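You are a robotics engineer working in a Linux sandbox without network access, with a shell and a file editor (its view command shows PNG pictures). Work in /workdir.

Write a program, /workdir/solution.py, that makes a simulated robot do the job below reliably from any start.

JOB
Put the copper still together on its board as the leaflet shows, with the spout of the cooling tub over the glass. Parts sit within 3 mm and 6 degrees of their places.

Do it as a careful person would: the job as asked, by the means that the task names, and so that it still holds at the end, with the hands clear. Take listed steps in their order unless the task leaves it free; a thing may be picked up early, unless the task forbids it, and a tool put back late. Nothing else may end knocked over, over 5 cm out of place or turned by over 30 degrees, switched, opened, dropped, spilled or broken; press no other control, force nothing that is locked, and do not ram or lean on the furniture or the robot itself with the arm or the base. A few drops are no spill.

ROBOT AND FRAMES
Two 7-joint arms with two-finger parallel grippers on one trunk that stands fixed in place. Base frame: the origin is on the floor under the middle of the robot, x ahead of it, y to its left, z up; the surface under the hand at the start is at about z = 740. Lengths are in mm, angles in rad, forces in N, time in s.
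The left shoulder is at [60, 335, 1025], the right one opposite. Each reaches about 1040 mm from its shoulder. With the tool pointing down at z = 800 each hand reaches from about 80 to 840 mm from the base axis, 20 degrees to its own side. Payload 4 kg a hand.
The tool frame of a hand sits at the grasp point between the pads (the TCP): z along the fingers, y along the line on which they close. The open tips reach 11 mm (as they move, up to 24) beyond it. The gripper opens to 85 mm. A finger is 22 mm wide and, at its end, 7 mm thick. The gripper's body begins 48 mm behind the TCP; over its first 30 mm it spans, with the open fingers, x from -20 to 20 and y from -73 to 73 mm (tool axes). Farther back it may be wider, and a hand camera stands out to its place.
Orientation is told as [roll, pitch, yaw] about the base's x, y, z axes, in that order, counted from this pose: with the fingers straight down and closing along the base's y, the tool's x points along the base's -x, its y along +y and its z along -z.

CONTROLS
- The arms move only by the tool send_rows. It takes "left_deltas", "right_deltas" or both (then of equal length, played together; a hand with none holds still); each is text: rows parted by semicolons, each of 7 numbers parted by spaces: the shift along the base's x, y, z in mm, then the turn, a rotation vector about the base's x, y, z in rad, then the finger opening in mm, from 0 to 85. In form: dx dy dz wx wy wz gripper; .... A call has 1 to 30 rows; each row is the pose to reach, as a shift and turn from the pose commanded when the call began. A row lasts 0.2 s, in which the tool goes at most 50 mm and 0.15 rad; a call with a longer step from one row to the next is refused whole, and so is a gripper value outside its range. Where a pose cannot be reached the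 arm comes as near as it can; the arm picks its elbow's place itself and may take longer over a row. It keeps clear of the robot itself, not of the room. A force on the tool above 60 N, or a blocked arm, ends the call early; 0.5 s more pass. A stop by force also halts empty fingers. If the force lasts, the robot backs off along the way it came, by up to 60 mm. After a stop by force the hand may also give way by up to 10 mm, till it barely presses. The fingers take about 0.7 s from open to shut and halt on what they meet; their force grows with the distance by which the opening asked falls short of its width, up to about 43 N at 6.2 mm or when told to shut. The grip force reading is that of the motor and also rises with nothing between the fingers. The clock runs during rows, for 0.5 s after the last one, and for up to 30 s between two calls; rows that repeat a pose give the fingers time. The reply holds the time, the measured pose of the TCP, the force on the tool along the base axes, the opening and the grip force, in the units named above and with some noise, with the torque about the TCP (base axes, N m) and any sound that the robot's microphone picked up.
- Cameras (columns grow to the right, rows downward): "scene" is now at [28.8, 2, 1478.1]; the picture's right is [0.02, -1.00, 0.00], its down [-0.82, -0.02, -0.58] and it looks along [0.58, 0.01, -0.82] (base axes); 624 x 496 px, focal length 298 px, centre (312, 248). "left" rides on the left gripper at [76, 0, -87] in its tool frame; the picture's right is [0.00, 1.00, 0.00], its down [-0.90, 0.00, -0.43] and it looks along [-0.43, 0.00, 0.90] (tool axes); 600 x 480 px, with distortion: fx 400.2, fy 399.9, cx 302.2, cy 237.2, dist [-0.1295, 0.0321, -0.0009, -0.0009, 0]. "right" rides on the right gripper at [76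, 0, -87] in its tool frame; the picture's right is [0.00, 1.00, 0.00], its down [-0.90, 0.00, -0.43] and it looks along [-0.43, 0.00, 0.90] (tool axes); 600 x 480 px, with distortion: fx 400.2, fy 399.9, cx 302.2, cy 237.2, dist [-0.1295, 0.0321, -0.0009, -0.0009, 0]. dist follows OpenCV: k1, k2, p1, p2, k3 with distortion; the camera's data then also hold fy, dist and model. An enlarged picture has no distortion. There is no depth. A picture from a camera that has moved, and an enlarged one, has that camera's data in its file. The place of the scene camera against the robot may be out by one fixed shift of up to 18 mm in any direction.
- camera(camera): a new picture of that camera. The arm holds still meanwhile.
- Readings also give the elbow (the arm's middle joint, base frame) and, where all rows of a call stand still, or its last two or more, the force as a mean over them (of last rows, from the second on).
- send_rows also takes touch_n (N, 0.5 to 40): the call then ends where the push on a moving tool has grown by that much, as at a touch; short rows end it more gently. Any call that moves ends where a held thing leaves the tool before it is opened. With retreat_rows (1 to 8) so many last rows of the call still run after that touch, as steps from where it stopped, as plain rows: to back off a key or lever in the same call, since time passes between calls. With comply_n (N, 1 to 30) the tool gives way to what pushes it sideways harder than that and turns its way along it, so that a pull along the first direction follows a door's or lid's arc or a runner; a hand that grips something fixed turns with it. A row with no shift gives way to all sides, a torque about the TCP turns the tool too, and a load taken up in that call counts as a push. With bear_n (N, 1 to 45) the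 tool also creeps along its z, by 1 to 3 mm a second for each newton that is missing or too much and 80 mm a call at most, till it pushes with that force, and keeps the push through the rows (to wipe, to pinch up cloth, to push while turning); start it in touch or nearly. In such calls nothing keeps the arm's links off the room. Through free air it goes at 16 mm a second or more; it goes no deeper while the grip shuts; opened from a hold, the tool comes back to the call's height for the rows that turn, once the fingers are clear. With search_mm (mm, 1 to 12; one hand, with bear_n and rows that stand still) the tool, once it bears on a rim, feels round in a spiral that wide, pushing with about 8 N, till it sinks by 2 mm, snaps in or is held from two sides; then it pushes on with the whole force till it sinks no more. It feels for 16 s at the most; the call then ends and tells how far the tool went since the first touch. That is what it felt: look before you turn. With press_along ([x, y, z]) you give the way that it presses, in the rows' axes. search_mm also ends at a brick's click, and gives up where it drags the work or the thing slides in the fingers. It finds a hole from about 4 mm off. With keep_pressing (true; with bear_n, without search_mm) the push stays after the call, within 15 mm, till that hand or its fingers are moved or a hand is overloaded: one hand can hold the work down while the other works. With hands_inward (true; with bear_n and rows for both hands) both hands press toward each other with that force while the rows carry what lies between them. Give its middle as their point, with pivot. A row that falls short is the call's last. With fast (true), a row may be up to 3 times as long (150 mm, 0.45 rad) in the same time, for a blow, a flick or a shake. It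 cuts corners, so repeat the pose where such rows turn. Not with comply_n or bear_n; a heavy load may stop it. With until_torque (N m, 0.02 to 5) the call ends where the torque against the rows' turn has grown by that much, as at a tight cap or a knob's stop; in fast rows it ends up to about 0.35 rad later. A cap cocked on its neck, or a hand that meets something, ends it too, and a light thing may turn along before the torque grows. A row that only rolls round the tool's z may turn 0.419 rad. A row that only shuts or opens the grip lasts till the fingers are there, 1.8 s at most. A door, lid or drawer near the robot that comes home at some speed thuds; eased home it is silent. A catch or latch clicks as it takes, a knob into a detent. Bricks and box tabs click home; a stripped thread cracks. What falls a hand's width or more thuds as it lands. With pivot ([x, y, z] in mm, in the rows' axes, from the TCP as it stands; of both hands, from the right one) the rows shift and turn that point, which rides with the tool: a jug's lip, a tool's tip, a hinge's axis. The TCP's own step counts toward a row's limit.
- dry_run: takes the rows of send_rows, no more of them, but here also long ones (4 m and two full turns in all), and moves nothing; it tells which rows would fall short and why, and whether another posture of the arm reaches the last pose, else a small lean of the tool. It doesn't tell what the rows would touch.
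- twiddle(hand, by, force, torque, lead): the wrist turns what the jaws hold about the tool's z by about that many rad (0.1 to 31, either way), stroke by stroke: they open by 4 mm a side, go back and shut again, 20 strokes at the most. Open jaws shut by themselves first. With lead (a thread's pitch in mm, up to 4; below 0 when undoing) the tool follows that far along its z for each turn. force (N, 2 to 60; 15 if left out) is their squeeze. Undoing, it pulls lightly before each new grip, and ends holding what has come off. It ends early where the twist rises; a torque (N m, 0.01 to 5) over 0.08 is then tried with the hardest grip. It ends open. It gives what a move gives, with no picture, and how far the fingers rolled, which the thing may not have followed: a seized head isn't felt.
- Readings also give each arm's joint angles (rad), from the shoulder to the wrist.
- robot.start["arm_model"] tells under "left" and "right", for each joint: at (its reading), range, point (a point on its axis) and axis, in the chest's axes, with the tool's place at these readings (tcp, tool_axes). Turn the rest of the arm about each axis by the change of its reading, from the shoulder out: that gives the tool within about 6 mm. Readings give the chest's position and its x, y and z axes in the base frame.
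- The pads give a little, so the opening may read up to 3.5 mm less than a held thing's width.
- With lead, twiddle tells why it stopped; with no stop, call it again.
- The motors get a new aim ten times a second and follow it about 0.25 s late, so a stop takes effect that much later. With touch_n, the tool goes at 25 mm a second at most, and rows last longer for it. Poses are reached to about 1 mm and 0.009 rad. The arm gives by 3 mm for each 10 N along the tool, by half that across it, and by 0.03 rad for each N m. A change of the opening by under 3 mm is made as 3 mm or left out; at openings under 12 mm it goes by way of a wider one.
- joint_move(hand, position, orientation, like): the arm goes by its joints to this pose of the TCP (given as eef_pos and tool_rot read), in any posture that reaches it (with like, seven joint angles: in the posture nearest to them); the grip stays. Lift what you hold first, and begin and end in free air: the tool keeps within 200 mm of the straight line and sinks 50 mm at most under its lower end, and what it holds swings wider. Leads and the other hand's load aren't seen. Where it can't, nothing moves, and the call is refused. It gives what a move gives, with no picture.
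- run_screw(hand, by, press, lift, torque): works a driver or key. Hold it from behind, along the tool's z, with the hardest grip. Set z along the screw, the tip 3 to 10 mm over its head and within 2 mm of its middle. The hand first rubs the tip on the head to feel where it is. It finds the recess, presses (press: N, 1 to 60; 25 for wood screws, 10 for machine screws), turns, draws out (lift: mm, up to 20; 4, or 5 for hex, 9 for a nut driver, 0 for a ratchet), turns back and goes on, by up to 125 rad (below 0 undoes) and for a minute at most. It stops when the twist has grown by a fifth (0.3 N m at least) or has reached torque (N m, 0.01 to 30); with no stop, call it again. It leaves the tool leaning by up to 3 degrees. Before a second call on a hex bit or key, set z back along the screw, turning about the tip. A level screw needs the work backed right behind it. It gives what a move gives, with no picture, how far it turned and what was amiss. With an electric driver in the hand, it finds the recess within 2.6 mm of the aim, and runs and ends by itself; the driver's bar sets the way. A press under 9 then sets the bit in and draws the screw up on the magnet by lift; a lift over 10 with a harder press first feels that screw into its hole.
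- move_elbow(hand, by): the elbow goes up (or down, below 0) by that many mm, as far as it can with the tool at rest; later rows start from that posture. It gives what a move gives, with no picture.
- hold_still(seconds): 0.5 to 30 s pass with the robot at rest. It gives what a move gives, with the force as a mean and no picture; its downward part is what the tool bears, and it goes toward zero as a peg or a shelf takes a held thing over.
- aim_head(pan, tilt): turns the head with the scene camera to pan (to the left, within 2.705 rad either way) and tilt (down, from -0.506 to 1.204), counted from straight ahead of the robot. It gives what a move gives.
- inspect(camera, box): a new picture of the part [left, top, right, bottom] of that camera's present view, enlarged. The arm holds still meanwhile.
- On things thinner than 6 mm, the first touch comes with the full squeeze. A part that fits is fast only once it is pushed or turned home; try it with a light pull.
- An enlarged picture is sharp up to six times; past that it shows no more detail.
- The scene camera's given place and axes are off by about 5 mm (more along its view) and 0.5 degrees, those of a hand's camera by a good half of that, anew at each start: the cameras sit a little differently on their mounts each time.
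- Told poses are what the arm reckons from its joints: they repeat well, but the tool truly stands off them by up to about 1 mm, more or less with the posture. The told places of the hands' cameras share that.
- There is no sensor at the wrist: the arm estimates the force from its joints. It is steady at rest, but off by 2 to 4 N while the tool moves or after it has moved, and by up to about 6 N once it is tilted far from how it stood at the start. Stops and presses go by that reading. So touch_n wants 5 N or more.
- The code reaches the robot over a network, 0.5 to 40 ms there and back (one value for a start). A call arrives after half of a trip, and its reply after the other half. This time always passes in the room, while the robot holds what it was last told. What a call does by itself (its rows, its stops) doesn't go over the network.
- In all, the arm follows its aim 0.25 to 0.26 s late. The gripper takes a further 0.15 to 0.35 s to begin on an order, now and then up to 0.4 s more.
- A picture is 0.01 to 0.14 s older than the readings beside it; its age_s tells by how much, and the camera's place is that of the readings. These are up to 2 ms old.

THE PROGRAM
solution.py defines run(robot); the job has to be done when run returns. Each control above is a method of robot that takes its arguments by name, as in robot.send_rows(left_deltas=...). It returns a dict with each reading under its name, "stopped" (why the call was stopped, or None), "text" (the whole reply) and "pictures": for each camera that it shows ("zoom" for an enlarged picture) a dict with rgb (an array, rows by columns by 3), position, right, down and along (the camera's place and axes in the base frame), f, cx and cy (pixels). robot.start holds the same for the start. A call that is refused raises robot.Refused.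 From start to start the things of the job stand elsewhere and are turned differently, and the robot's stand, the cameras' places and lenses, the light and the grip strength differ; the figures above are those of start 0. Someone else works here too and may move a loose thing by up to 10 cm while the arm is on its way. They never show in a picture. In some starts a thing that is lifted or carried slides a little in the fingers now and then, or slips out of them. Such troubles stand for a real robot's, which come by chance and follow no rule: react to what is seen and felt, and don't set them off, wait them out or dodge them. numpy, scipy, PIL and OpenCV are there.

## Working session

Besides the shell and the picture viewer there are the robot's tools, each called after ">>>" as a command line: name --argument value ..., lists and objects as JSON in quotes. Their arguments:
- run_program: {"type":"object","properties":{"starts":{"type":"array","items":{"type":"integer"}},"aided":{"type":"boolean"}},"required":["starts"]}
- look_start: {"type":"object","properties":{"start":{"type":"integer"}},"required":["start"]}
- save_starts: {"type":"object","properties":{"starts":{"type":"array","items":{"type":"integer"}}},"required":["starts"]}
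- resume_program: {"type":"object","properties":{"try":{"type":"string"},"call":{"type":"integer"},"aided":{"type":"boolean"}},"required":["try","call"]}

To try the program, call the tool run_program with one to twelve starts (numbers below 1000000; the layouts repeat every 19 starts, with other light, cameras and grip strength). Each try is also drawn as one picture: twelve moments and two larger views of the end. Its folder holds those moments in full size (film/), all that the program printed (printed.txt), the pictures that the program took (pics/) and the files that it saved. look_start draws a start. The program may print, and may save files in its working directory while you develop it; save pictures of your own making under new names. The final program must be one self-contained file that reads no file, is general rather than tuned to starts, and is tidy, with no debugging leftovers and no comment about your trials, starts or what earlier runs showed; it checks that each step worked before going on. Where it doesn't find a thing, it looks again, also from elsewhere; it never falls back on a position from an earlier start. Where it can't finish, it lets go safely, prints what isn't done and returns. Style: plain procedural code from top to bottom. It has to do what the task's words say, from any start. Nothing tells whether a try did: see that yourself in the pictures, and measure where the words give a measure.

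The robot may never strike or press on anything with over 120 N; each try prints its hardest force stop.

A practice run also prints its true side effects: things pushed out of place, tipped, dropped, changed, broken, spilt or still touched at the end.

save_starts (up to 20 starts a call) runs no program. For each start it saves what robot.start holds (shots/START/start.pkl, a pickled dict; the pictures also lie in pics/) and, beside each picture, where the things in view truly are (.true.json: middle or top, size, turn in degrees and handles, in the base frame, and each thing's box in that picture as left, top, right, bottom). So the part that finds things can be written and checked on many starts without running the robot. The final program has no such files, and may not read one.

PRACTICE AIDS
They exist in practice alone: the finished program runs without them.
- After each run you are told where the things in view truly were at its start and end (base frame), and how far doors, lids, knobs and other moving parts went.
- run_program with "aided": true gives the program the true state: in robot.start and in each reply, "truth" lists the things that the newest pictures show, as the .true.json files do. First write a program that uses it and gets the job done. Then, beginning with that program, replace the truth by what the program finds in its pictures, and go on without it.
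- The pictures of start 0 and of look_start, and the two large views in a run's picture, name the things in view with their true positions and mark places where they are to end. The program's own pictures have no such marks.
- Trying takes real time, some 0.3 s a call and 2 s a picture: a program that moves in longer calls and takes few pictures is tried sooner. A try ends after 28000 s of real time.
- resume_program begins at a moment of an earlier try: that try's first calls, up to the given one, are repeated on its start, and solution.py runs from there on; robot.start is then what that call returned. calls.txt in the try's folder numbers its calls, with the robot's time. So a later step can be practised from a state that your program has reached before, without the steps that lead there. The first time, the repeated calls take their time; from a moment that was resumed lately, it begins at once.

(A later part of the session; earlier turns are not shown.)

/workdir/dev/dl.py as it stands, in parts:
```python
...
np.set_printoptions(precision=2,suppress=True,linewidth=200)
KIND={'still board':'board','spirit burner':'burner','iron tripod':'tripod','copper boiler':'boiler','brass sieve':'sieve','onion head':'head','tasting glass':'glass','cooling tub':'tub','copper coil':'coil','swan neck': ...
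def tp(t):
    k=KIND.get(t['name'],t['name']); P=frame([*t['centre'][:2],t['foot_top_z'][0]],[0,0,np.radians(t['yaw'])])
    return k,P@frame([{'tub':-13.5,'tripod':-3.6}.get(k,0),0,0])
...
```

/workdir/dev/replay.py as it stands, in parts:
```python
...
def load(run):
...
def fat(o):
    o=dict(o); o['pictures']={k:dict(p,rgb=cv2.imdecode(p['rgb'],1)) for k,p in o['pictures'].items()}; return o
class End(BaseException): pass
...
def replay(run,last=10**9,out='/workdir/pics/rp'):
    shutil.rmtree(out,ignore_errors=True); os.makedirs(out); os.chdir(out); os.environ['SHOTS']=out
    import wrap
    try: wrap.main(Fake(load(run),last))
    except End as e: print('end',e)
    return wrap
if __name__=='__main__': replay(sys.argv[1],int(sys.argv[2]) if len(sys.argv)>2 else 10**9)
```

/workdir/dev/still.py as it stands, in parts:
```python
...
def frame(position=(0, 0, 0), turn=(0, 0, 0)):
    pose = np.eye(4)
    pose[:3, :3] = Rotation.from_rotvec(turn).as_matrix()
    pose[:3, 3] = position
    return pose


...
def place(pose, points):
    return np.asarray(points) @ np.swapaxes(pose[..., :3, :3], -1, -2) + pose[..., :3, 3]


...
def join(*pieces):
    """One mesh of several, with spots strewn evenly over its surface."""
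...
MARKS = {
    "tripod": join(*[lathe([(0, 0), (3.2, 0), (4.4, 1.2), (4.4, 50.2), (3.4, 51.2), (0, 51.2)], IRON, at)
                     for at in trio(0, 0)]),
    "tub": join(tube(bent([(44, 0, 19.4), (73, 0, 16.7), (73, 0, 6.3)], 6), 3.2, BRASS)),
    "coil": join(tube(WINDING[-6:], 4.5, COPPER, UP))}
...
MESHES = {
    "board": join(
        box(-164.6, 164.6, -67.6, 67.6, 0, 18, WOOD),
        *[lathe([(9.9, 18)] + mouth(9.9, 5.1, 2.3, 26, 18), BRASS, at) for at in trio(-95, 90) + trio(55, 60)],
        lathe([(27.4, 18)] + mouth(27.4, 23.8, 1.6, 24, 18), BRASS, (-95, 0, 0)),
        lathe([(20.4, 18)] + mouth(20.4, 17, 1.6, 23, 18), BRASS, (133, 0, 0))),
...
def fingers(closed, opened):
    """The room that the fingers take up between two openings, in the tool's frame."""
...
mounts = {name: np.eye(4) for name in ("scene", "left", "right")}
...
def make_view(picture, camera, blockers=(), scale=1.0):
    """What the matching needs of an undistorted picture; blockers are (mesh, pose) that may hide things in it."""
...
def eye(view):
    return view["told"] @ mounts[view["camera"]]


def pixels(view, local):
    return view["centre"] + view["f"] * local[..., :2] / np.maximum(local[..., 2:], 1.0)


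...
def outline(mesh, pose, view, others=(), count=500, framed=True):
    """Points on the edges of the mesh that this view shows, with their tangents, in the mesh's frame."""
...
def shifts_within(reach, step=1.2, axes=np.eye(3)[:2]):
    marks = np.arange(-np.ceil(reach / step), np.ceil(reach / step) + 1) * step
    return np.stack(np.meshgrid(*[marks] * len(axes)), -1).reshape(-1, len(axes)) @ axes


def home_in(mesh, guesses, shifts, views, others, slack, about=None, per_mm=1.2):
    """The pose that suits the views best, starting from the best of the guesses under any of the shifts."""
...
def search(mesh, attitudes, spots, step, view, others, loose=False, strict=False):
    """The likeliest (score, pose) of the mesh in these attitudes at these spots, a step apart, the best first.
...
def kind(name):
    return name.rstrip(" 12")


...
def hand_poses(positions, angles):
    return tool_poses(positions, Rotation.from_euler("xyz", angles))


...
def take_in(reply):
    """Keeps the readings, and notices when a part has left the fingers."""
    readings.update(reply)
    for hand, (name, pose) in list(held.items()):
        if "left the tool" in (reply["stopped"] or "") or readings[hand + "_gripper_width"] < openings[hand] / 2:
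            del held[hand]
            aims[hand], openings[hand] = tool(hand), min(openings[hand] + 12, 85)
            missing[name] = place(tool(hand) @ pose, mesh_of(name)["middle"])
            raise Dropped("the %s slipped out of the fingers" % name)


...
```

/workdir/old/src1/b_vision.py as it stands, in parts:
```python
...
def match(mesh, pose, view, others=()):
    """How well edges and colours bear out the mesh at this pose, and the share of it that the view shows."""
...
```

```bash
cd /workdir; sed -n '/^#61 /,/^#143 /p' runs/030_start102/log.txt | grep -v pause | sed -n '22,75p' | cut -c1-210; echo; sed -n '/^#427 /,/^#445 /p' runs/030_start96/log.txt | cut -c1-200
```

```text
  #90 l 5 rows [0.0, 0.0, 20.0] -> [478.7, 332.3, 794.1] [0.0, 0.0, -1.84] w45.6 F[1.0, 0.0, -1.0] 
#92 inhand burner 0.73 change ([0.5, -1.5, -0.1], [0.2, 0.1, 0.1]) ([-1.9, -0.3, 0.1], -159.0)
#92 PLAN burner 0 left 45.5 depth 6 tipz 12.0 lean [0.01, 0.01] span/bend/roll/twist [[425.0, 676.0], [0.6, 1.2], [1.3, 1.2], [-0.0, -0.0]]  0.1s
  #94 l 1 rows [0.0, 0.0, 15.2] -> [478.7, 332.1, 808.8] [0.0, 0.0, -1.84] w45.6 F[-0.0, 1.0, -0.0] 
  #95 l 12 rows [-14.0, -249.4, 32.4] -> [465.3, 83.5, 841.1] [0.0, -0.0, -2.32] w45.6 F[1.0, 2.0, -0.0] 
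  #96 l 12 rows [-16.9, -298.7, -23.6] -> [448.2, -214.8, 817.6] [0.01, -0.0, -2.88] w45.6 F[-0.0, 1.0, -0.0] 
#98 inhand burner 0.69 change ([-0.3, 0.0, -0.1], [-0.1, -0.1, -0.0]) ([-1.2, 1.0, 0.0], -158.0)
#100 still 0.61 change ([1.0, 0.6, 0.0], [-0.0, 0.0, 0.1]) ([-0.8, 1.1, 0.0], 1.0)
  #101 l 2 rows [0.1, 0.5, -8.0] -> [448.4, -215.2, 809.4] [0.0, -0.0, -2.88] w45.6 F[1.0, 1.0, 2.0] 
  #102 l 1 rows [-0.0, 0.0, -7.9] -> [448.7, -215.3, 802.3] [0.0, -0.0, -2.88] w45.6 F[0.0, 1.0, 1.0] 
  #104 l 6 rows [-0.1, 0.1, -11.6] {'touch_n': 15}-> [448.2, -215.1, 794.5] [0.01, 0.0, -2.88] w45.6 F[-3.0, 3.0, 6.0] 
  #105 l 2 rows [0.0, 0.0, 0.0] {'bear_n': 14, 'search_mm': 3, 'press_along': [0, 0, -1]}-> [450.3, -210.0, 790.0] [0.02, -0.0, -2.92] w45.2 F[1.0, -6.0, 8.0] 
  #107 l 1 rows [0.0, 0.0, 0.0] -> [450.4, -209.9, 789.9] [0.02, -0.0, -2.92] w55.2 F[0.0, 0.0, 1.0] 
  #109 l 6 rows [-0.1, 1.2, 55.0] -> [449.0, -202.7, 837.4] [0.0, -0.01, -2.93] w55.2 F[0.0, -0.0, 0.0] 
#109 PUT burner
#111 examine burner True 1 views [0.57, 0.57] ([450.6, -211.6, 758.0], [0.0, -0.0, -62.3]) ([-0.4, 1.4, 0.0], -154.0) off ([2.4, -3.0, -0.0], [-0.0, 0.0, -151.9])
#111 PLAN burner 0 left 45.5 depth 6 tipz 12.1 lean [0.17, 0.17] span/bend/roll/twist [[657.0, 655.0], [1.1, 1.1], [-1.3, -1.3], [-0.2, -0.2]]  0.6s
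  #113 l 18 rows [7.7, 0.8, 2.6] -> [456.9, -201.8, 839.5] [0.0, 0.18, 1.0] w58.4 F[0.0, 1.0, -0.0] 
#115 track burner left True 0.66 ([451.4, -211.8, 758.0], [-0.0, -0.0, -62.4]) ([0.4, 1.2, 0.0], -154.0)
  #116 l 1 rows [0.8, -0.2, 0.1] -> [458.1, -201.7, 839.7] [0.0, 0.18, 1.01] w58.4 F[1.0, 1.0, 0.0] 
  #117 l 10 rows [-4.6, -7.3, -48.3] {'touch_n': 8}-> [452.6, -209.1, 791.7] [0.0, 0.18, 1.0] w58.4 F[1.0, 1.0, 2.0] 
#119 track burner left True 0.60 ([451.6, -211.6, 758.0], [-0.0, 0.0, -62.4]) ([0.6, 1.4, 0.0], -154.0)
  #120 l 1 rows [0.3, 0.2, -0.0] -> [453.9, -208.9, 792.0] [0.0, 0.18, 1.01] w58.4 F[1.0, 0.0, 2.0] 
  #122 l 1 rows [0.0, 0.0, 0.0] -> [453.5, -208.7, 791.6] [0.0, 0.18, 1.01] w45.2 F[1.0, 2.0, 1.0] 
  #124 l 5 rows [0.0, 0.0, 20.0] -> [453.2, -209.0, 811.9] [0.0, 0.18, 1.01] w45.2 F[0.0, 1.0, -1.0] 
#126 inhand burner 0.55 change ([-0.2, -0.9, -0.4], [-0.1, 0.1, -0.1]) ([0.1, 1.5, -0.7], -154.0)
#126 PLAN burner 0 left 45.5 depth 6 tipz 12.0 lean [0.18, 0.18] span/bend/roll/twist [[661.0, 654.0], [1.1, 1.1], [-1.3, -1.3], [-0.2, -0.2]]  0.1s
  #128 l 1 rows [0.0, 0.0, 5.8] -> [453.4, -209.0, 817.6] [0.0, 0.18, 1.01] w45.2 F[0.0, 1.0, -2.0] 
  #129 l 1 rows [-4.7, -2.1, -0.0] -> [449.1, -210.8, 817.6] [0.0, 0.18, 1.04] w45.2 F[0.0, 0.0, -0.0] 
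#131 inhand burner 0.54 change ([0.2, 0.3, -0.4], [-0.0, 0.1, 0.0]) ([0.5, 1.1, -0.6], -154.0)
#133 still 0.67 change ([3.0, -2.5, -0.0], [0.0, 0.0, 0.5]) ([-0.2, 1.1, 0.0], 0.0)
  #134 l 2 rows [3.7, 2.9, -8.5] -> [452.9, -207.8, 808.7] [0.0, 0.18, 1.05] w45.2 F[1.0, 2.0, 1.0] 
  #135 l 1 rows [-0.1, -0.0, -7.9] -> [452.7, -208.0, 800.5] [0.0, 0.18, 1.05] w45.2 F[1.0, 0.0, 1.0] 
  #137 l 6 rows [-0.0, -0.0, -11.4] {'touch_n': 15}-> [452.7, -208.7, 790.8] [0.0, 0.18, 1.05] w45.2 F[0.0, 0.0, 3.0] 
  #139 l 1 rows [0.0, 0.0, 0.0] -> [452.5, -208.0, 789.8] [-0.0, 0.17, 1.05] w55.2 F[-0.0, 1.0, 1.0] 
  #141 l 6 rows [4.8, 8.3, 54.2] -> [457.2, -199.9, 844.0] [-0.0, 0.17, 1.05] w55.2 F[2.0, 0.0, 0.0] 
#141 PUT burner
#143 examine burner True 1 views [0.49, 0.49] ([450.8, -211.3, 758.0], [-0.0, 0.0, -60.2]) ([-0.2, 0.7, 0.0], -154.0) off ([-0.4, 0.3, -0.0], [-0.0, 0.0, -150.4])

#427 inhand coil 0.54 change ([-0.1, -0.1, -0.1], [-0.0, -0.1, 0.4]) ([-0.7, -0.1, 0.6], -2.0)
  #428 pause ([705.3, 115.3, 1008.1], 23.6, [1.3, -0.4, -3.2])
#429 still 0.58 change ([-0.8, 1.2, -0.0], [0.0, 0.0, -0.0]) ([-1.8, 0.9, 0.0], -0.0)
  #430 l 2 rows [-0.6, -0.9, -8.0] -> [704.4, 114.2, 1000.2] [0.0, 0.17, 2.92] w23.6 F[0.0, -2.0, -1.0] 
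  #431 l 1 rows [0.0, -0.0, -8.0] -> [704.6, 114.2, 992.1] [0.0, 0.17, 2.92] w23.6 F[-0.0, -1.0, -0.0] 
  #432 pause ([704.6, 114.1, 992.2], 23.6, [-0.5, -0.7, -0.5])
  #433 l 19 rows [-0.0, -0.0, -74.9] {'touch_n': 15}-> [704.9, 114.4, 918.7] [0.0, 0.18, 2.92] w23.6 F[1.0, -0.0, 0.0] 
  #434 pause ([704.6, 114.4, 918.7], 23.6, [1.6, 0.1, 0.9])
  #435 l 1 rows [0.0, 0.0, 0.0] -> [704.4, 114.5, 917.4] [0.0, 0.18, 2.92] w34.0 F[1.0, -0.0, 1.0] 
  #436 pause ([704.5, 114.5, 917.6], 34.0, [1.4, 0.0, 1.4])
  #437 l 6 rows [-9.5, 2.3, 54.1] -> [694.3, 116.1, 971.4] [0.0, 0.18, 2.92] w34.0 F[0.0, -1.0, -2.0] 
#437 PUT coil
  #438 pause ([694.3, 116.1, 971.6], 34.0, [0.0, -0.7, -1.6])
#439 examine coil True 1 views [0.42, 0.42] ([705.8, 114.3, 816.7], [-0.0, 0.0, 92.7]) ([-0.2, 0.3, 0.7], -0.0) off ([0.5, -0.5, 0.0], [-0.0, -0.0, 0.8])
  #441 l 7 rows [-218.9, -85.4, 11.4] -> [476.0, 31.0, 983.1] [-0.0, -0.2, 2.62] w34.0 F[0.0, 0.0, 1.0] 
  #442 pause ([475.8, 31.3, 983.0], 34.0, [0.6, -0.5, 1.3])
#443 examine neck True 1 views [0.75, 0.75] ([431.3, 58.0, 748.0], [0.0, -0.0, -83.5]) ([-1.7, 1.0, 0.0], 1.0) off 
#443 PLAN neck 0 left 11.5 depth 12.3 tipz 55.8 lean [0.52, 0.52] span/bend/roll/twist [[587.0, 696.0], [1.4, 1.4], [-0.5, 1.8], [0.3, -0.5]]  0.4s
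  #445 l 8 rows [-40.3, -11.6, -97.3] -> [435.5, 20.0, 886.0] [-0.0, -0.52, 1.68] w24.0 F[1.0, -0.0, 0.0] 
  #446 pause ([435.7, 19.8, 885.8], 24.0, [1.0, -0.6, 0.6])
#447 track neck left True 0.75 ([432.3, 57.8, 748.0], [0.0, 0.0, -83.6]) ([-0.7, 0.8, 0.0], 0.0)
  #448 l 1 rows [1.0, -0.4, -0.0] -> [436.6, 18.7, 885.7] [-0.0, -0.52, 1.68] w24.0 F[0.0, -1.0, 1.0] 
  #449 l 15 rows [-3.9, 34.9, -60.8] {'touch_n': 8}-> [432.5, 54.3, 824.7] [-0.0, -0.52, 1.68] w24.0 F[0.0, 1.0, 2.0] 
  #450 pause ([432.4, 53.9, 825.0], 24.0, [0.3, 0.6, 2.6])
#451 track neck left True 0.70 ([432.3, 55.7, 748.0], [0.0, -0.0, -83.6]) ([-0.7, -1.3, 0.0], 0.0)
  #452 l 1 rows [0.0, -2.1, 0.1] -> [432.1, 51.5, 825.0] [-0.0, -0.52, 1.68] w24.0 F[1.0, 1.0, 0.0] 
  #453 pause ([432.1, 51.7, 825.0], 24.0, [0.5, 1.3, 0.3])
  #454 l 1 rows [0.0, 0.0, 0.0] -> [432.1, 51.7, 825.1] [0.0, -0.52, 1.68] w11.2 F[0.0, 1.0, 0.0] 
  #455 pause ([432.1, 51.7, 825.1], 11.2, [0.4, 1.3, 0.3])
  #456 l 5 rows [0.0, 0.0, 20.0] -> [432.2, 52.0, 844.9] [-0.0, -0.52, 1.68] w11.2 F[0.0, -0.0, -3.0] 
  #457 pause ([432.3, 52.2, 844.8], 11.2, [0.2, -0.4, -3.3])
#458 inhand neck 0.76 change ([-0.1, 1.6, -0.3], [0.3, 0.1, -0.4]) ([-0.5, -1.0, 0.1], 1.0)
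#458 PLAN neck 0 left 11.5 depth 12.3 tipz 55.5 lean [0.53, 0.53] span/bend/roll/twist [[591.0, 694.0], [1.4, 1.4], [-0.5, 1.7], [0.3, -0.5]]  0.1s
  #460 l 19 rows [-44.1, 95.3, 29.6] -> [388.2, 147.2, 873.9] [0.05, -0.03, -2.94] w11.2 F[0.0, 0.0, -2.0] 
  #461 l 19 rows [318.4, -104.4, 142.9] -> [706.6, 42.5, 1017.0] [0.01, -0.53, -1.55] w11.2 F[0.0, -0.0, -3.0] 
  #462 pause ([706.7, 42.8, 1017.0], 11.2, [-0.1, 0.3, -3.0])
#463 inhand neck 0.66 change ([-0.5, -1.3, 0.0], [0.6, -0.1, 0.0]) ([-1.0, 0.1, 0.5], 0.0)
  #464 pause ([706.7, 42.8, 1016.9], 11.2, [0.0, 0.3, -3.1])
#465 still 0.60 change ([0.3, -0.2, 0.0], [0.0, -0.0, -0.2]) ([-1.6, 1.2, 0.0], -0.0)
  #466 l 2 rows [1.7, 0.6, -8.1] -> [708.6, 43.7, 1009.8] [0.02, -0.52, -1.55] w11.2 F[1.0, -1.0, -2.0] 
  #467 l 2 rows [-0.0, -0.1, -8.1] -> [708.8, 43.3, 1001.2] [0.02, -0.52, -1.55] w11.6 F[1.0, 0.0, 0.0] 
  #468 pause ([708.9, 43.2, 1001.7], 11.6, [0.6, 0.5, 0.2])
  #469 l 9 rows [-0.1, 0.0, -17.8] {'touch_n': 15}-> [708.7, 43.1, 989.9] [0.02, -0.52, -1.55] w11.6 F[-1.0, -0.0, 6.0] 
  #470 l 2 rows [0.0, 0.0, 0.0] {'bear_n': 14, 'search_mm': 3, 'press_along': [0, 0, -1]}-> [710.8, 44.9, 987.9] [0.02, -0.53, -1.54] w11.6 F[-0.0, -0.0, 7.0] 
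  #471 pause ([710.8, 45.0, 987.9], 11.6, [-0.5, -0.8, 6.9])
  #472 l 1 rows [0.0, 0.0, 0.0] -> [710.4, 44.8, 987.9] [0.02, -0.53, -1.54] w21.6 F[2.0, 0.0, -1.0] 
  #473 pause ([710.5, 44.8, 988.0], 21.6, [1.4, 0.5, -1.1])
  #474 l 6 rows [-2.2, 27.8, 47.4] -> [709.5, 74.6, 1028.1] [0.02, -0.52, -1.53] w21.6 F[1.0, 1.0, -3.0] 
#474 PUT neck
  #475 pause ([709.5, 74.5, 1028.1], 21.6, [0.9, 1.2, -3.1])
  #478 l 17 rows [-50.6, -3.0, 115.6] -> [658.3, 71.0, 1142.5] [0.0, 0.4, 2.61] w21.6 F[-0.0, -0.0, -2.0] 
  #479 pause ([658.8, 71.8, 1143.5], 21.6, [0.9, 0.1, -1.7])
#480 examine neck True 2 views [0.62, 0.62, 0.46, 0.46, 0.57] ([710.0, 40.6, 908.4], [0.0, -0.0, 92.2]) ([-1.0, 0.6, 1.4], 0.0) off ([1.3, -2.0, -0.0], [0.0, -0.0, 0.5])
  #482 l 15 rows [-284.8, -122.4, -269.3] -> [374.3, -50.2, 875.3] [0.0, -0.2, 2.36] w21.6 F[2.0, 1.0, -0.0] 
  #483 pause ([374.3, -50.2, 875.2], 21.6, [1.7, 1.2, -0.5])
   dial True [0.72] ([-1.6, -0.1, 0.0], 0.0)
#484 examine thermometer True 1 views [0.68, 0.68] ([365.4, -40.1, 740.0], [-0.0, 0.0, -86.7]) ([-1.6, -0.1, 0.0], 0.0) off 
#484 PLAN thermometer 0 right 30 depth 13 tipz 16.1 lean [0.52, 0.52] span/bend/roll/twist [[581.0, 661.0], [1.3, 1.1], [0.2, -2.3], [-0.1, 0.4]]  0.7s
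  #486 l 13 rows [22.4, 469.1, 11.5] -> [396.7, 417.9, 886.3] [-0.05, -0.07, 2.98] w21.6 F[1.0, 1.0, -0.0] 
  #487 l 12 rows [-166.5, 281.8, 209.1] -> [229.0, 700.1, 1096.0] [0.0, 0.0, -2.88] w21.6 F[1.0, 1.0, 1.0] 
  #489 r 12 rows [156.5, 244.1, -269.4] -> [385.7, -456.2, 825.1] [0.15, -0.14, -2.89] w42.0 F[0.0, -2.0, -0.0] 
  #490 r 12 rows [-7.4, 442.7, -10.5] -> [377.8, -12.8, 814.0] [0.0, -0.52, -2.04] w42.0 F[-0.0, -1.0, -0.0] 
  #491 pause ([378.7, -13.5, 814.8], 42.0, [-0.4, -0.3, -0.2])
#492 track thermometer right True 0.64 ([366.2, -41.0, 740.0], [-0.0, -0.0, -86.6]) ([-0.8, -1.0, 0.0], 0.0)
  #493 r 1 rows [0.9, -1.0, 0.2] -> [379.8, -13.7, 814.8] [0.0, -0.52, -2.04] w42.0 F[-1.0, -0.0, 0.0] 
  #494 r 9 rows [-10.0, -19.9, -38.4] {'touch_n': 8}-> [370.0, -34.0, 776.2] [0.0, -0.52, -2.04] w42.0 F[-0.0, -0.0, 1.0] 
  #495 pause ([370.0, -34.0, 776.2], 42.0, [-0.3, -0.3, 0.9])
#496 track thermometer right True 0.63 ([366.1, -41.5, 740.0], [-0.0, -0.0, -86.5]) ([-0.9, -1.5, 0.0], 0.0)
  #497 r 1 rows [-0.1, -0.5, 0.1] -> [370.0, -34.0, 776.3] [0.0, -0.52, -2.04] w42.0 F[-0.0, -0.0, 1.0] 
  #498 pause ([370.0, -34.0, 776.2], 42.0, [-0.3, -0.3, 1.0])
  #499 r 1 rows [0.0, 0.0, 0.0] -> [370.1, -33.9, 776.3] [0.0, -0.52, -2.04] w30.0 F[-0.0, -0.0, 1.0] 
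  #500 pause ([370.0, -34.0, 776.3], 30.0, [-0.2, -0.3, 1.2])
  #501 r 5 rows [0.0, 0.0, 20.0] -> [370.0, -34.1, 796.8] [0.0, -0.52, -2.04] w30.0 F[0.0, -2.0, 0.0] 
  #502 pause ([370.0, -34.2, 796.4], 30.0, [0.3, -2.2, 0.1])
#503 inhand thermometer 0.72 change ([0.1, 1.3, -0.5], [1.1, -0.1, -1.7]) ([-0.5, -0.6, 0.6], 0.0)
#503 PLAN thermometer 0 right 30 depth 13 tipz 15.2 lean [0.52, 0.52] span/bend/roll/twist [[582.0, 665.0], [1.4, 1.1], [0.2, -2.3], [-0.1, 0.4]]  0.1s
  #505 r 20 rows [65.0, -63.0, 27.9] -> [435.5, -97.7, 824.2] [-0.05, -0.02, 2.51] w30.0 F[0.0, -0.0, 1.0] 
  #506 r 20 rows [271.7, 79.8, 240.2] -> [706.2, -17.7, 1064.1] [0.04, -0.52, 1.04] w30.0 F[0.0, -2.0, 0.0] 
  #507 pause ([705.7, -17.3, 1064.6], 30.0, [0.8, -1.7, 0.2])
#508 inhand thermometer 0.48 change ([-0.2, -0.9, 0.2], [0.1, 0.0, 0.0]) ([-0.4, 1.2, 0.7], -0.0)
  #509 pause ([705.7, -17.3, 1064.5], 30.0, [0.9, -1.7, 0.1])
#510 still 0.46 change ([0.2, -0.1, 0.0], [-0.0, -0.0, 0.1]) ([-1.5, 1.4, 0.0], -0.0)
  #511 r 1 rows [-0.5, 0.1, -7.8] -> [705.8, -17.5, 1056.6] [0.04, -0.52, 1.04] w30.0 F[0.0, -1.0, 0.0] 
  #512 r 1 rows [0.0, 0.0, -8.0] -> [705.9, -17.6, 1048.5] [0.04, -0.52, 1.04] w30.0 F[0.0, -2.0, 0.0] 
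  #513 pause ([706.0, -17.7, 1049.0], 30.0, [0.1, -1.6, 0.0])
  #514 r 10 rows [0.0, 0.0, -18.5] {'touch_n': 15}-> [706.2, -17.3, 1031.4] [0.04, -0.53, 1.04] w30.0 F[2.0, 0.0, 2.0] 
  #515 pause ([706.4, -17.4, 1031.4], 30.0, [2.1, -0.3, 2.9])
  #516 r 1 rows [0.0, 0.0, 0.0] -> [706.5, -17.5, 1030.3] [0.04, -0.52, 1.04] w40.8 F[1.0, -2.0, -0.0] 
  #517 pause ([706.6, -17.5, 1030.6], 40.8, [0.9, -2.3, -0.4])
  #518 r 6 rows [-12.0, -24.8, 47.6] -> [694.7, -43.0, 1078.0] [0.04, -0.52, 1.04] w40.8 F[1.0, -2.0, -2.0] 
#518 PUT thermometer
  #519 pause ([694.2, -42.7, 1077.8], 40.4, [1.0, -2.3, -1.6])
   dial True [0.63] ([-0.2, 1.2, 0.8], -0.0)
  #522 r 20 rows [-29.1, 6.8, 41.3] -> [664.4, -35.2, 1119.3] [0.0, 0.4, -2.61] w40.8 F[1.0, -2.0, -2.0] 
  #523 pause ([664.5, -35.4, 1119.2], 40.8, [1.3, -2.2, -1.4])
   dial True [0.66] ([-0.2, 1.1, 0.8], -0.0)
#524 examine thermometer True 2 views [0.4, 0.4, 0.56, 0.55, 0.55] ([710.8, -9.9, 995.8], [-0.0, 0.0, 91.7]) ([-0.2, 1.1, 0.8], -0.0) off ([-0.4, -1.1, -0.0], [-0.0, 0.0, -0.1])
  #526 r 11 rows [-199.1, -339.8, -24.3] -> [466.5, -374.9, 1094.8] [-0.07, 0.18, -3.02] w40.8 F[1.0, -1.0, -1.0] 
  #527 r 11 rows [-236.0, -324.7, 0.0] -> [230.3, -700.1, 1095.2] [0.0, 0.0, 2.88] w40.8 F[2.0, -1.0, -1.0] 
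#536 track pipe rest scene True 0.77 ([429.1, 58.2, 740.0], [0.0, -0.0, -83.5]) None
#536 track thermometer rest scene True 0.73 ([425.6, -108.5, 740.0], [-0.0, -0.0, -0.2]) None
#536 review [] [0.77, 0.73, 0.6, 0.64, 0.62, 0.62, 0.75, 0.43, 0.69, 0.6]
#536 PRINT The still is put together.
VERDICT ok burn 0.3/0 trip 1.2/0 trip 0.7/0 boil 0.8/0 siev 1.5/0 head 1.3/0 glas 1.3/0 tub 0.8/0 coil 1.3/4 neck 1.4/0 ther 0.9/0 rss 348 t 714
real 801 s
```

```bash
cd /workdir; export OMP_NUM_THREADS=1; cat > dev/t51.py <<'E'
import re,glob,ast,sys,numpy as np
np.set_printoptions(precision=1,suppress=True)
n=0; Y={}
for f in sorted(glob.glob('/workdir/runs/0[23]*/log.txt')):
    if f.split('/')[3]<sys.argv[1]: continue
    L=open(f).read().split('\n'); run=f.split('/')[3]
    for k,l in enumerate(L):
        n+=' PUT ' in l
        if 'search_mm' in l:
            p=lambda s:np.array(ast.literal_eval(re.search(r'-> (\[.*?\])',s).group(1)))
            name=next(re.search(r'PLAN (.*?) \d+ (left|right)',x).group(1) for x in L[k::-1] if 'PLAN' in x)
            j=max(i for i in range(k-1) if '->' in L[i]); dz=ast.literal_eval(re.search(r'rows (\[.*?\])',L[k-1]).group(1))[2]
            print(run,name,'short %.1f'%(p(L[k-1])[2]-p(L[j])[2]-dz),re.search(r'F\[.*',L[k-1]).group(0)[:50],'moved',p(l)-p(L[k-1]),re.search(r'F\[.*',l).group(0)[:60])
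    for part in('coil','tub','thermometer'):
        seq=[]
        for l in L:
            m=re.match(r'#\d+ (examine|track|inhand) %s (?!scene).*\], (-?[\d.]+)\)(?: off.*)?$'%part,l)
            if m: seq.append((m.group(1)[0],float(m.group(2))))
        s=''.join(a for a,_ in seq); i=s.rfind('ettii')
        if i>=0: Y.setdefault(part,[]).append([v for _,v in seq[i:i+5]])
print(n,'puts')
for p,y in Y.items():
    y=np.array(y); y=y[np.abs(y).max(1)<15]; print(p,len(y),'mean',y.mean(0),'rms',np.sqrt((y**2).mean(0)),'max',np.abs(y).max(0))
E
python dev/t51.py 021
```

```text
021_start64 tripod 2 short 5.7 F[-2.0, 3.0, 10.0]  moved [-2.8  1.8 -4.9] F[1.0, -5.0, 5.0] 
022_start68 neck short 13.8 F[-3.0, -1.0, -3.0] stopped in row 8 (right hand): moved [ -3.    2.8 -13.5] F[-4.0, -1.0, -3.0] stopped in row 2 (right hand): it sank a
024_start77 tripod 1 short 5.3 F[-3.0, -1.0, 8.0]  moved [-4.8 -0.6 -2. ] F[4.0, -0.0, 7.0] 
024_start77 tripod 1 short 5.1 F[-4.0, 0.0, 7.0]  moved [-0.9 -1.5 -2.7] F[4.0, -2.0, 7.0] 
024_start77 head short 5.0 F[-2.0, -1.0, 8.0]  moved [-0.4 -2.  -3. ] F[-1.0, 3.0, 7.0] 
024_start77 tub short 12.2 F[-3.0, -1.0, 4.0] stopped in row 7 (right hand):  moved [-10.3  -9.1 -10.2] F[-1.0, 1.0, 1.0] stopped in row 2 (right hand): it sank and
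024_start77 thermometer short 15.5 F[0.0, -0.0, 2.0] stopped in row 10 (right hand):  moved [ -1.5  -2.1 -12.1] F[1.0, 2.0, 8.0] 
024_start77 thermometer short 16.1 F[-2.0, 1.0, 3.0] stopped in row 10 (right hand):  moved [ -1.8   2.5 -13.1] F[-1.0, 1.0, 3.0] stopped in row 2 (right hand): it sank and
030_start102 burner short 3.8 F[-3.0, 3.0, 6.0]  moved [ 2.1  5.1 -4.5] F[1.0, -6.0, 8.0] 
030_start96 neck short 6.5 F[-1.0, -0.0, 6.0]  moved [ 2.1  1.8 -2. ] F[-0.0, -0.0, 7.0] 
385 puts
coil 34 mean [-0.2 -0.3 -0.3 -0.4 -0.2] rms [0.8 0.7 0.7 0.8 1.2] max [2. 2. 1. 2. 4.]
tub 33 mean [ 0.1  0.  -0.1 -0.2  0.1] rms [0.5 0.6 0.7 1.  1. ] max [1. 2. 2. 3. 4.]
thermometer 19 mean [0.8 0.9 0.8 1.  1. ] rms [2.8 2.7 2.8 2.9 2.9] max [10. 10. 10. 11. 10.]
```

```bash
cd /workdir; export OMP_NUM_THREADS=1; cat > dev/t52.py <<'E'
import re,glob,ast,sys,numpy as np
np.set_printoptions(precision=1,suppress=True,linewidth=200)
for part in('coil','tub','thermometer','tripod 1','tripod 2','neck'):
    Y=[]
    for f in sorted(glob.glob('/workdir/runs/0[23]*/log.txt')):
        if f.split('/')[3]<sys.argv[1]: continue
        seq=[]
        for l in open(f).read().split('\n'):
            m=re.match(r'#\d+ (examine|track|inhand) %s (?!scene).*\], (-?[\d.]+)\)(?: off.*)?$'%part,l)
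            if m:
                c=re.search(r'change (\(.*?\))',l); seq.append((m.group(1)[0],(float(m.group(2))+60)%120-60,ast.literal_eval(c.group(1))[1][2] if c else 0))
        s=''.join(a[0] for a in seq); i=s.rfind('ettii')
        if i>=0: Y.append([v[1] for v in seq[i:i+5]]+[seq[i+3][1]+seq[i+3][2],seq[i+4][1]+seq[i+3][2]+seq[i+4][2]])
    y=np.array(Y); y=y[np.abs(y).max(1)<15]; print(part,len(y),'rms',np.sqrt((y**2).mean(0)),'max',np.abs(y).max(0))
    if part in('tub',): print(y[:,2:].T)
E
python dev/t52.py 026
```

```text
coil 17 rms [0.8 0.8 0.7 0.9 1.5 0.8 1.5] max [2.  2.  1.  2.  4.  1.8 4.2]
tub 16 rms [0.4 0.4 0.6 1.  0.7 1.3 1.2] max [1.  1.  1.  3.  1.  2.6 2.2]
[[ 0.   0.   0.  -1.  -1.  -1.   0.   0.   0.   0.   0.   0.   0.   0.   1.  -1. ]
 [ 1.   0.  -1.   0.  -1.  -3.  -1.   0.   0.   1.   0.   0.   0.  -1.   0.  -1. ]
 [ 1.   0.  -1.   0.   0.   0.  -1.   0.   1.   0.   1.   0.   1.   1.   0.  -1. ]
 [ 2.1  1.7 -0.4  0.2 -1.1 -2.3 -0.5  1.4 -0.9  0.2  0.3  0.6  0.3 -2.6  1.1 -0.7]
 [ 2.2  1.8 -0.8 -0.5 -0.4 -0.8  0.3  1.8 -0.9 -0.9  1.3  0.6  0.7 -1.6  1.4 -0.6]]
thermometer 14 rms [0.5 0.3 0.5 0.4 0.6 0.6 0.7] max [1.  1.  1.  1.  1.  1.7 1.7]
tripod 1 16 rms [0.  0.4 0.5 0.4 0.5 1.6 1.8] max [0.  1.  2.  1.  1.  4.1 4.3]
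tripod 2 16 rms [0.4 0.5 1.  0.8 0.2 2.5 2.2] max [1.  1.  3.  3.  1.  5.7 4.8]
neck 17 rms [0.4 0.3 0.3 0.3 0.4 0.3 0.4] max [1.  1.  1.  1.  1.  0.9 0.9]
```

```bash
cd /workdir; export OMP_NUM_THREADS=1; cat > dev/t53.py <<'E'
import sys,glob,os,re; sys.path.insert(0,'/workdir/dev')
import replay
from dl import *
# true change of the held part in the tool's frame between the two looks in hand
for run in sorted(glob.glob('/workdir/runs/0[23]*')):
    b=os.path.basename(run)
    if b<sys.argv[1] or not os.path.exists(run+'/rec.pkl'): continue
    rec=replay.load(b); hand=None; prev=None
    for l in open(run+'/log.txt'):
        m=re.match(r'#\d+ PLAN (.*) \d+ (left|right)',l)
        if m: hand=m.group(2)
        if ' track ' in l: prev=None
        m=re.match(r'#(\d+) inhand (.*) ([\d.]+) change (\(.*?\))',l)
        if not m: continue
        o=rec[int(m.group(1))][2]; n=m.group(2); Tl=hand_poses(o[hand+'_eef_pos'],o[hand+'_tool_rot'])
        c=[t for t in o.get('truth') or [] if KIND.get(t['name'],t['name'])==kind(n)]
        if not c: continue
        t=min(c,key=lambda t:norm(np.array(t['centre'])-Tl[:3,3]))
        H=inv(Tl)@frame(t['centre'],(0,0,np.radians(t['yaw'])))
        if prev is not None and prev[0]==n and prev[2]['tilt']<20:
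            d=H[:3,3]-prev[1][:3,3]; D=inv(prev[1])@H; tw=np.degrees(np.arctan2(D[1,0]-D[0,1],D[0,0]+D[1,1]))
            if norm(d)>2.5 or abs(tw)>1.6 or abs(t['tilt']-prev[2]['tilt'])>2: print(b,n,'true shift',d.round(1),'twist %.1f'%tw,'tilt',prev[2]['tilt'],t['tilt'],'| est',m.group(4))
        prev=(n,H,t)
E
python dev/t53.py 021
```

```text
Traceback (most recent call last):
  File "/workdir/dev/t53.py", line 15, in <module>
    o=rec[int(m.group(1))][2]; n=m.group(2); Tl=hand_poses(o[hand+'_eef_pos'],o[hand+'_tool_rot'])
                                                           ~^^^^^^^^^^^^^^^^^
KeyError: 'left_eef_pos'
```

```bash
cd /workdir; export OMP_NUM_THREADS=1; sed -i "s/n=m.group(2); Tl=hand_poses(o\[hand+'_eef_pos'\],o\[hand+'_tool_rot'\])/n=m.group(2); q=next(x[2] for x in rec[int(m.group(1))::-1] if hand+'_eef_pos' in x[2]); Tl=hand_poses(q[hand+'_eef_pos'],q[hand+'_tool_rot'])/" dev/t53.py; python dev/t53.py 021
```

```text
021_start60 boiler true shift [ 0.5 -1.1 -0.7] twist 2.4 tilt 0 0 | est ([0.8, -0.4, -0.1], [0.1, -0.1, 0.2])
021_start60 glass true shift [0.2 0.8 0.2] twist -2.3 tilt 0 0 | est ([0.2, 0.0, -0.4], [-0.4, -0.2, 0.2])
021_start60 tub true shift [ 0.6 -0.8  2. ] twist 5.1 tilt 1 1 | est ([0.4, -0.2, 0.3], [0.7, 0.1, -0.9])
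021_start62 tripod 1 true shift [-0.3 -0.   0.4] twist -0.3 tilt 13 0 | est ([-0.2, 0.3, 0.3], [0.2, -0.1, 0.1])
021_start63 tripod 2 true shift [-0.4  0.9 -0.3] twist 0.1 tilt 12 0 | est ([-0.0, 0.0, 0.2], [0.0, -0.1, 0.1])
021_start63 neck true shift [-0.6 -0.1  5.8] twist -0.3 tilt 1 1 | est ([0.4, 0.4, 4.3], [0.3, -0.8, -0.2])
021_start65 boiler true shift [-0.1  0.3  0.2] twist 0.7 tilt 15 0 | est ([0.1, -0.1, 0.0], [0.1, 0.1, 0.0])
024_start72 tub true shift [0.8 0.2 3.7] twist -2.1 tilt 1 1 | est ([-1.4, -0.4, 3.0], [-0.3, 0.6, 1.6])
024_start77 head true shift [-2.6  0.6  6.4] twist -1.9 tilt 0 1 | est ([-2.8, 0.4, 5.0], [-0.5, 1.1, -0.0])
024_start77 tub true shift [1.8 1.4 0.6] twist 1.0 tilt 0 8 | est ([0.5, -0.1, 0.4], [-0.9, 0.2, -0.2])
024_start77 tub true shift [0.  0.4 0.2] twist -0.8 tilt 15 0 | est ([-0.7, 0.0, 0.5], [-0.1, -0.1, -0.4])
024_start77 coil true shift [0.4 0.2 6.6] twist -1.7 tilt 0 2 | est ([0.2, 0.2, 3.9], [-0.5, 5.9, -0.0])
024_start77 neck true shift [-0.3  0.4 -0.1] twist -0.3 tilt 5 1 | est ([-0.0, 0.2, -0.1], [0.0, -0.0, 0.0])
024_start77 thermometer true shift [ 0.5 -0.2  2. ] twist -0.2 tilt 6 1 | est ([0.6, 1.0, 0.2], [-0.2, 0.1, -0.6])
025_start79 burner true shift [ 1.2 -0.4  3.8] twist 0.4 tilt 0 0 | est ([0.4, 0.0, 3.3], [0.2, 0.4, -0.0])
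025_start79 tripod 2 true shift [1.1 0.6 3.8] twist 1.1 tilt 0 2 | est ([0.8, 0.3, 4.0], [-0.2, 2.9, -1.6])
025_start82 tripod 1 true shift [ 0.5  0.6 -0.7] twist -0.2 tilt 3 0 | est ([-0.1, -0.1, 0.6], [0.2, 0.1, 0.0])
025_start83 burner true shift [ 0.2 -0.5  0.3] twist 5.6 tilt 0 0 | est ([0.1, -0.2, 0.7], [0.2, -0.0, -0.2])
025_start83 tripod 1 true shift [-1.1 -0.3  0.8] twist -3.1 tilt 0 1 | est ([1.4, -0.4, 1.1], [0.3, -0.0, 2.9])
025_start83 boiler true shift [ 0.1 -0.2  0.5] twist 1.8 tilt 0 0 | est ([-0.1, 0.0, 0.6], [-0.1, -0.1, -0.1])
025_start83 sieve true shift [-0.1  0.2  0.4] twist -5.5 tilt 0 0 | est ([-0.6, -0.3, 0.5], [0.0, 0.0, -0.1])
026_start84 coil true shift [ 2.8  1.3 -0.2] twist 0.0 tilt 0 0 | est ([-0.6, 0.4, -0.6], [0.2, -0.0, 0.2])
026_start84 neck true shift [-1.3  0.9  6.4] twist 0.3 tilt 0 2 | est ([0.4, -0.0, 6.2], [0.1, -1.5, -0.1])
026_start85 head true shift [0.8 0.  0.5] twist -2.0 tilt 0 0 | est ([0.2, 0.1, 0.1], [0.1, 0.1, -0.0])
026_start85 neck true shift [-0.8  0.5  6.5] twist 0.6 tilt 1 1 | est ([-0.2, -0.4, 5.8], [0.5, -0.6, -0.1])
026_start86 neck true shift [-1.3  0.2  2.9] twist -0.2 tilt 0 1 | est ([-0.4, -0.2, 3.0], [-0.3, -0.2, 0.0])
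026_start87 tub true shift [-0.9  0.2  2.4] twist 4.9 tilt 0 0 | est ([-1.5, 0.5, 2.8], [-0.0, -0.2, 0.2])
027_start70 sieve true shift [-0.5 -0.4  5.1] twist -1.0 tilt 0 1 | est ([0.0, -0.1, 6.3], [-0.3, -0.8, -0.0])
027_start81 head true shift [ 0.  -0.3  0.4] twist -3.9 tilt 0 0 | est ([-0.3, 0.1, 0.1], [-0.1, 0.1, 0.3])
027_start86 head true shift [-0.1  0.4  0.3] twist 2.0 tilt 0 0 | est ([0.3, 0.1, -0.1], [-0.1, -0.0, -0.0])
027_start86 glass true shift [ 0.   0.4 11.6] twist 0.6 tilt 0 2 | est ([-0.4, -0.5, 11.3], [-1.5, -0.0, -0.6])
030_start101 coil true shift [ 0.1 -0.2  2.8] twist -3.6 tilt 0 0 | est ([-0.1, 0.6, 2.9], [0.4, -0.0, 0.1])
030_start103 tripod 2 true shift [-1.7 -0.   1. ] twist 1.0 tilt 0 4 | est ([1.4, -0.1, 0.7], [-0.2, -4.7, -0.8])
030_start103 coil true shift [ 0.3 -0.4  2.8] twist -3.8 tilt 0 0 | est ([0.3, 1.2, 3.1], [0.0, 0.4, 0.4])
030_start104 thermometer true shift [ 0.7 -0.1 -0.3] twist -10.4 tilt 0 0 | est ([0.1, 0.2, -0.2], [0.2, -0.1, -0.0])
030_start96 tripod 1 true shift [1.8 0.5 1.9] twist -0.9 tilt 0 3 | est ([-0.5, -0.2, -0.1], [-1.2, 3.0, -0.2])
030_start96 tub true shift [2.6 0.9 1.3] twist 2.3 tilt 1 6 | est ([-2.2, 1.1, 0.4], [1.6, 6.6, -1.0])
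```

```bash
cd /workdir; export OMP_NUM_THREADS=1; cat > dev/t54.py <<'E'
# dataset: views of the coil in the hand (second look) and in the tub
import sys,glob,os,re,ast; sys.path.insert(0,'/workdir/dev')
import replay
from dl import *
D=[]
for run in sorted(glob.glob('/workdir/runs/0[23]*')):
    b=os.path.basename(run)
    if b<'021' or not os.path.exists(run+'/rec.pkl'): continue
    rec=replay.load(b); hand=None; L=open(run+'/log.txt').read().split('\n'); M=None; put=False
    for l in L:
        if l.startswith('mounts'):
            M={k:hand_poses(p,np.radians(e))@np.diag([-1.,1,-1,1]) for k,(p,e) in ast.literal_eval(l[7:l.index('} board')+1]).items()}
        m=re.match(r'#\d+ PLAN (.*) \d+ (left|right)',l)
        if m: hand=m.group(2)
        m=re.match(r'#(\d+) (inhand|still|examine) (coil|[\d.]+) ',l)
        if ' PUT ' in l: put='coil' in l
        if not m or M is None: continue
        if m.group(2)=='inhand': inh=True
        if m.group(2)=='still' or m.group(2)=='examine' and not put: continue
        k=int(m.group(1)); o=rec[k][2]
        if 'zoom' not in o['pictures']: continue
        q=next(x[2] for x in rec[k::-1] if hand+'_eef_pos' in x[2]); T=o.get('truth') or []
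        if not any(t['name']=='copper coil' and t['tilt']<3 for t in T): continue
        D.append(dict(run=b,call=k,what=m.group(2),hand=hand,pic=o['pictures']['zoom'],mounts=M,tool=hand_poses(q[hand+'_eef_pos'],q[hand+'_tool_rot']),width=q[hand+'_gripper_width'],truth=T)); put=False
pickle.dump(D,open('/workdir/dev/coil2.pkl','wb')); print(len(D),sum(d['what']=='inhand' for d in D))
E
python dev/t54.py; cat > dev/t55.py <<'E'
import sys; sys.path.insert(0,'/workdir/dev')
from dl import *
D=pickle.load(open('/workdir/dev/coil2.pkl','rb'))
def prep(d):
    S.mounts.update(d['mounts']); w=round(d['width']); pic=dict(d['pic'],rgb=cv2.imdecode(d['pic']['rgb'],1))
    v=make_view(pic,d['hand'],[(fingers(max(w-1,0),w+2),d['tool'])]); items=[tp(t) for t in d['truth'] if t['tilt']<3]
    P=[p for k,p in items if k=='coil'][0]; oth=[(MESHES[k],p) for k,p in items if k in('tub',)]
    Q=home_in(MESHES['coil'],[P],shifts_within(2.4),[v],oth,(2,2,1,0.01,0.01,0.0001))
    return v,Q,oth
if __name__=='__main__':
    ims=[]
    for d in [d for d in D if d['run']>='030'][:12]:
        v,Q,oth=prep(d); im=np.ascontiguousarray((255*(np.asarray(v['picture']['rgb'])/255)**0.7).astype(np.uint8))
        pts=outline(MARKS['coil'],Q,v,[(MESHES['coil'],Q)]+oth,count=40)[0]
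        for p in pixels(v,place(inv(eye(v))@Q,pts)): cv2.circle(im,(int(p[0]),int(p[1])),2,(0,255,255),-1)
        cv2.putText(im,'%s %d %s'%(d['run'][9:],d['call'],d['what']),(5,25),0,0.9,(255,255,0),2); ims.append(cv2.resize(im,(400,320),interpolation=cv2.INTER_AREA))
    cv2.imwrite('/workdir/pics/coil2.png',np.vstack([np.hstack(ims[i:i+3]) for i in range(0,12,3)])[...,::-1])
E
python dev/t55.py
```

```text
107 72
```

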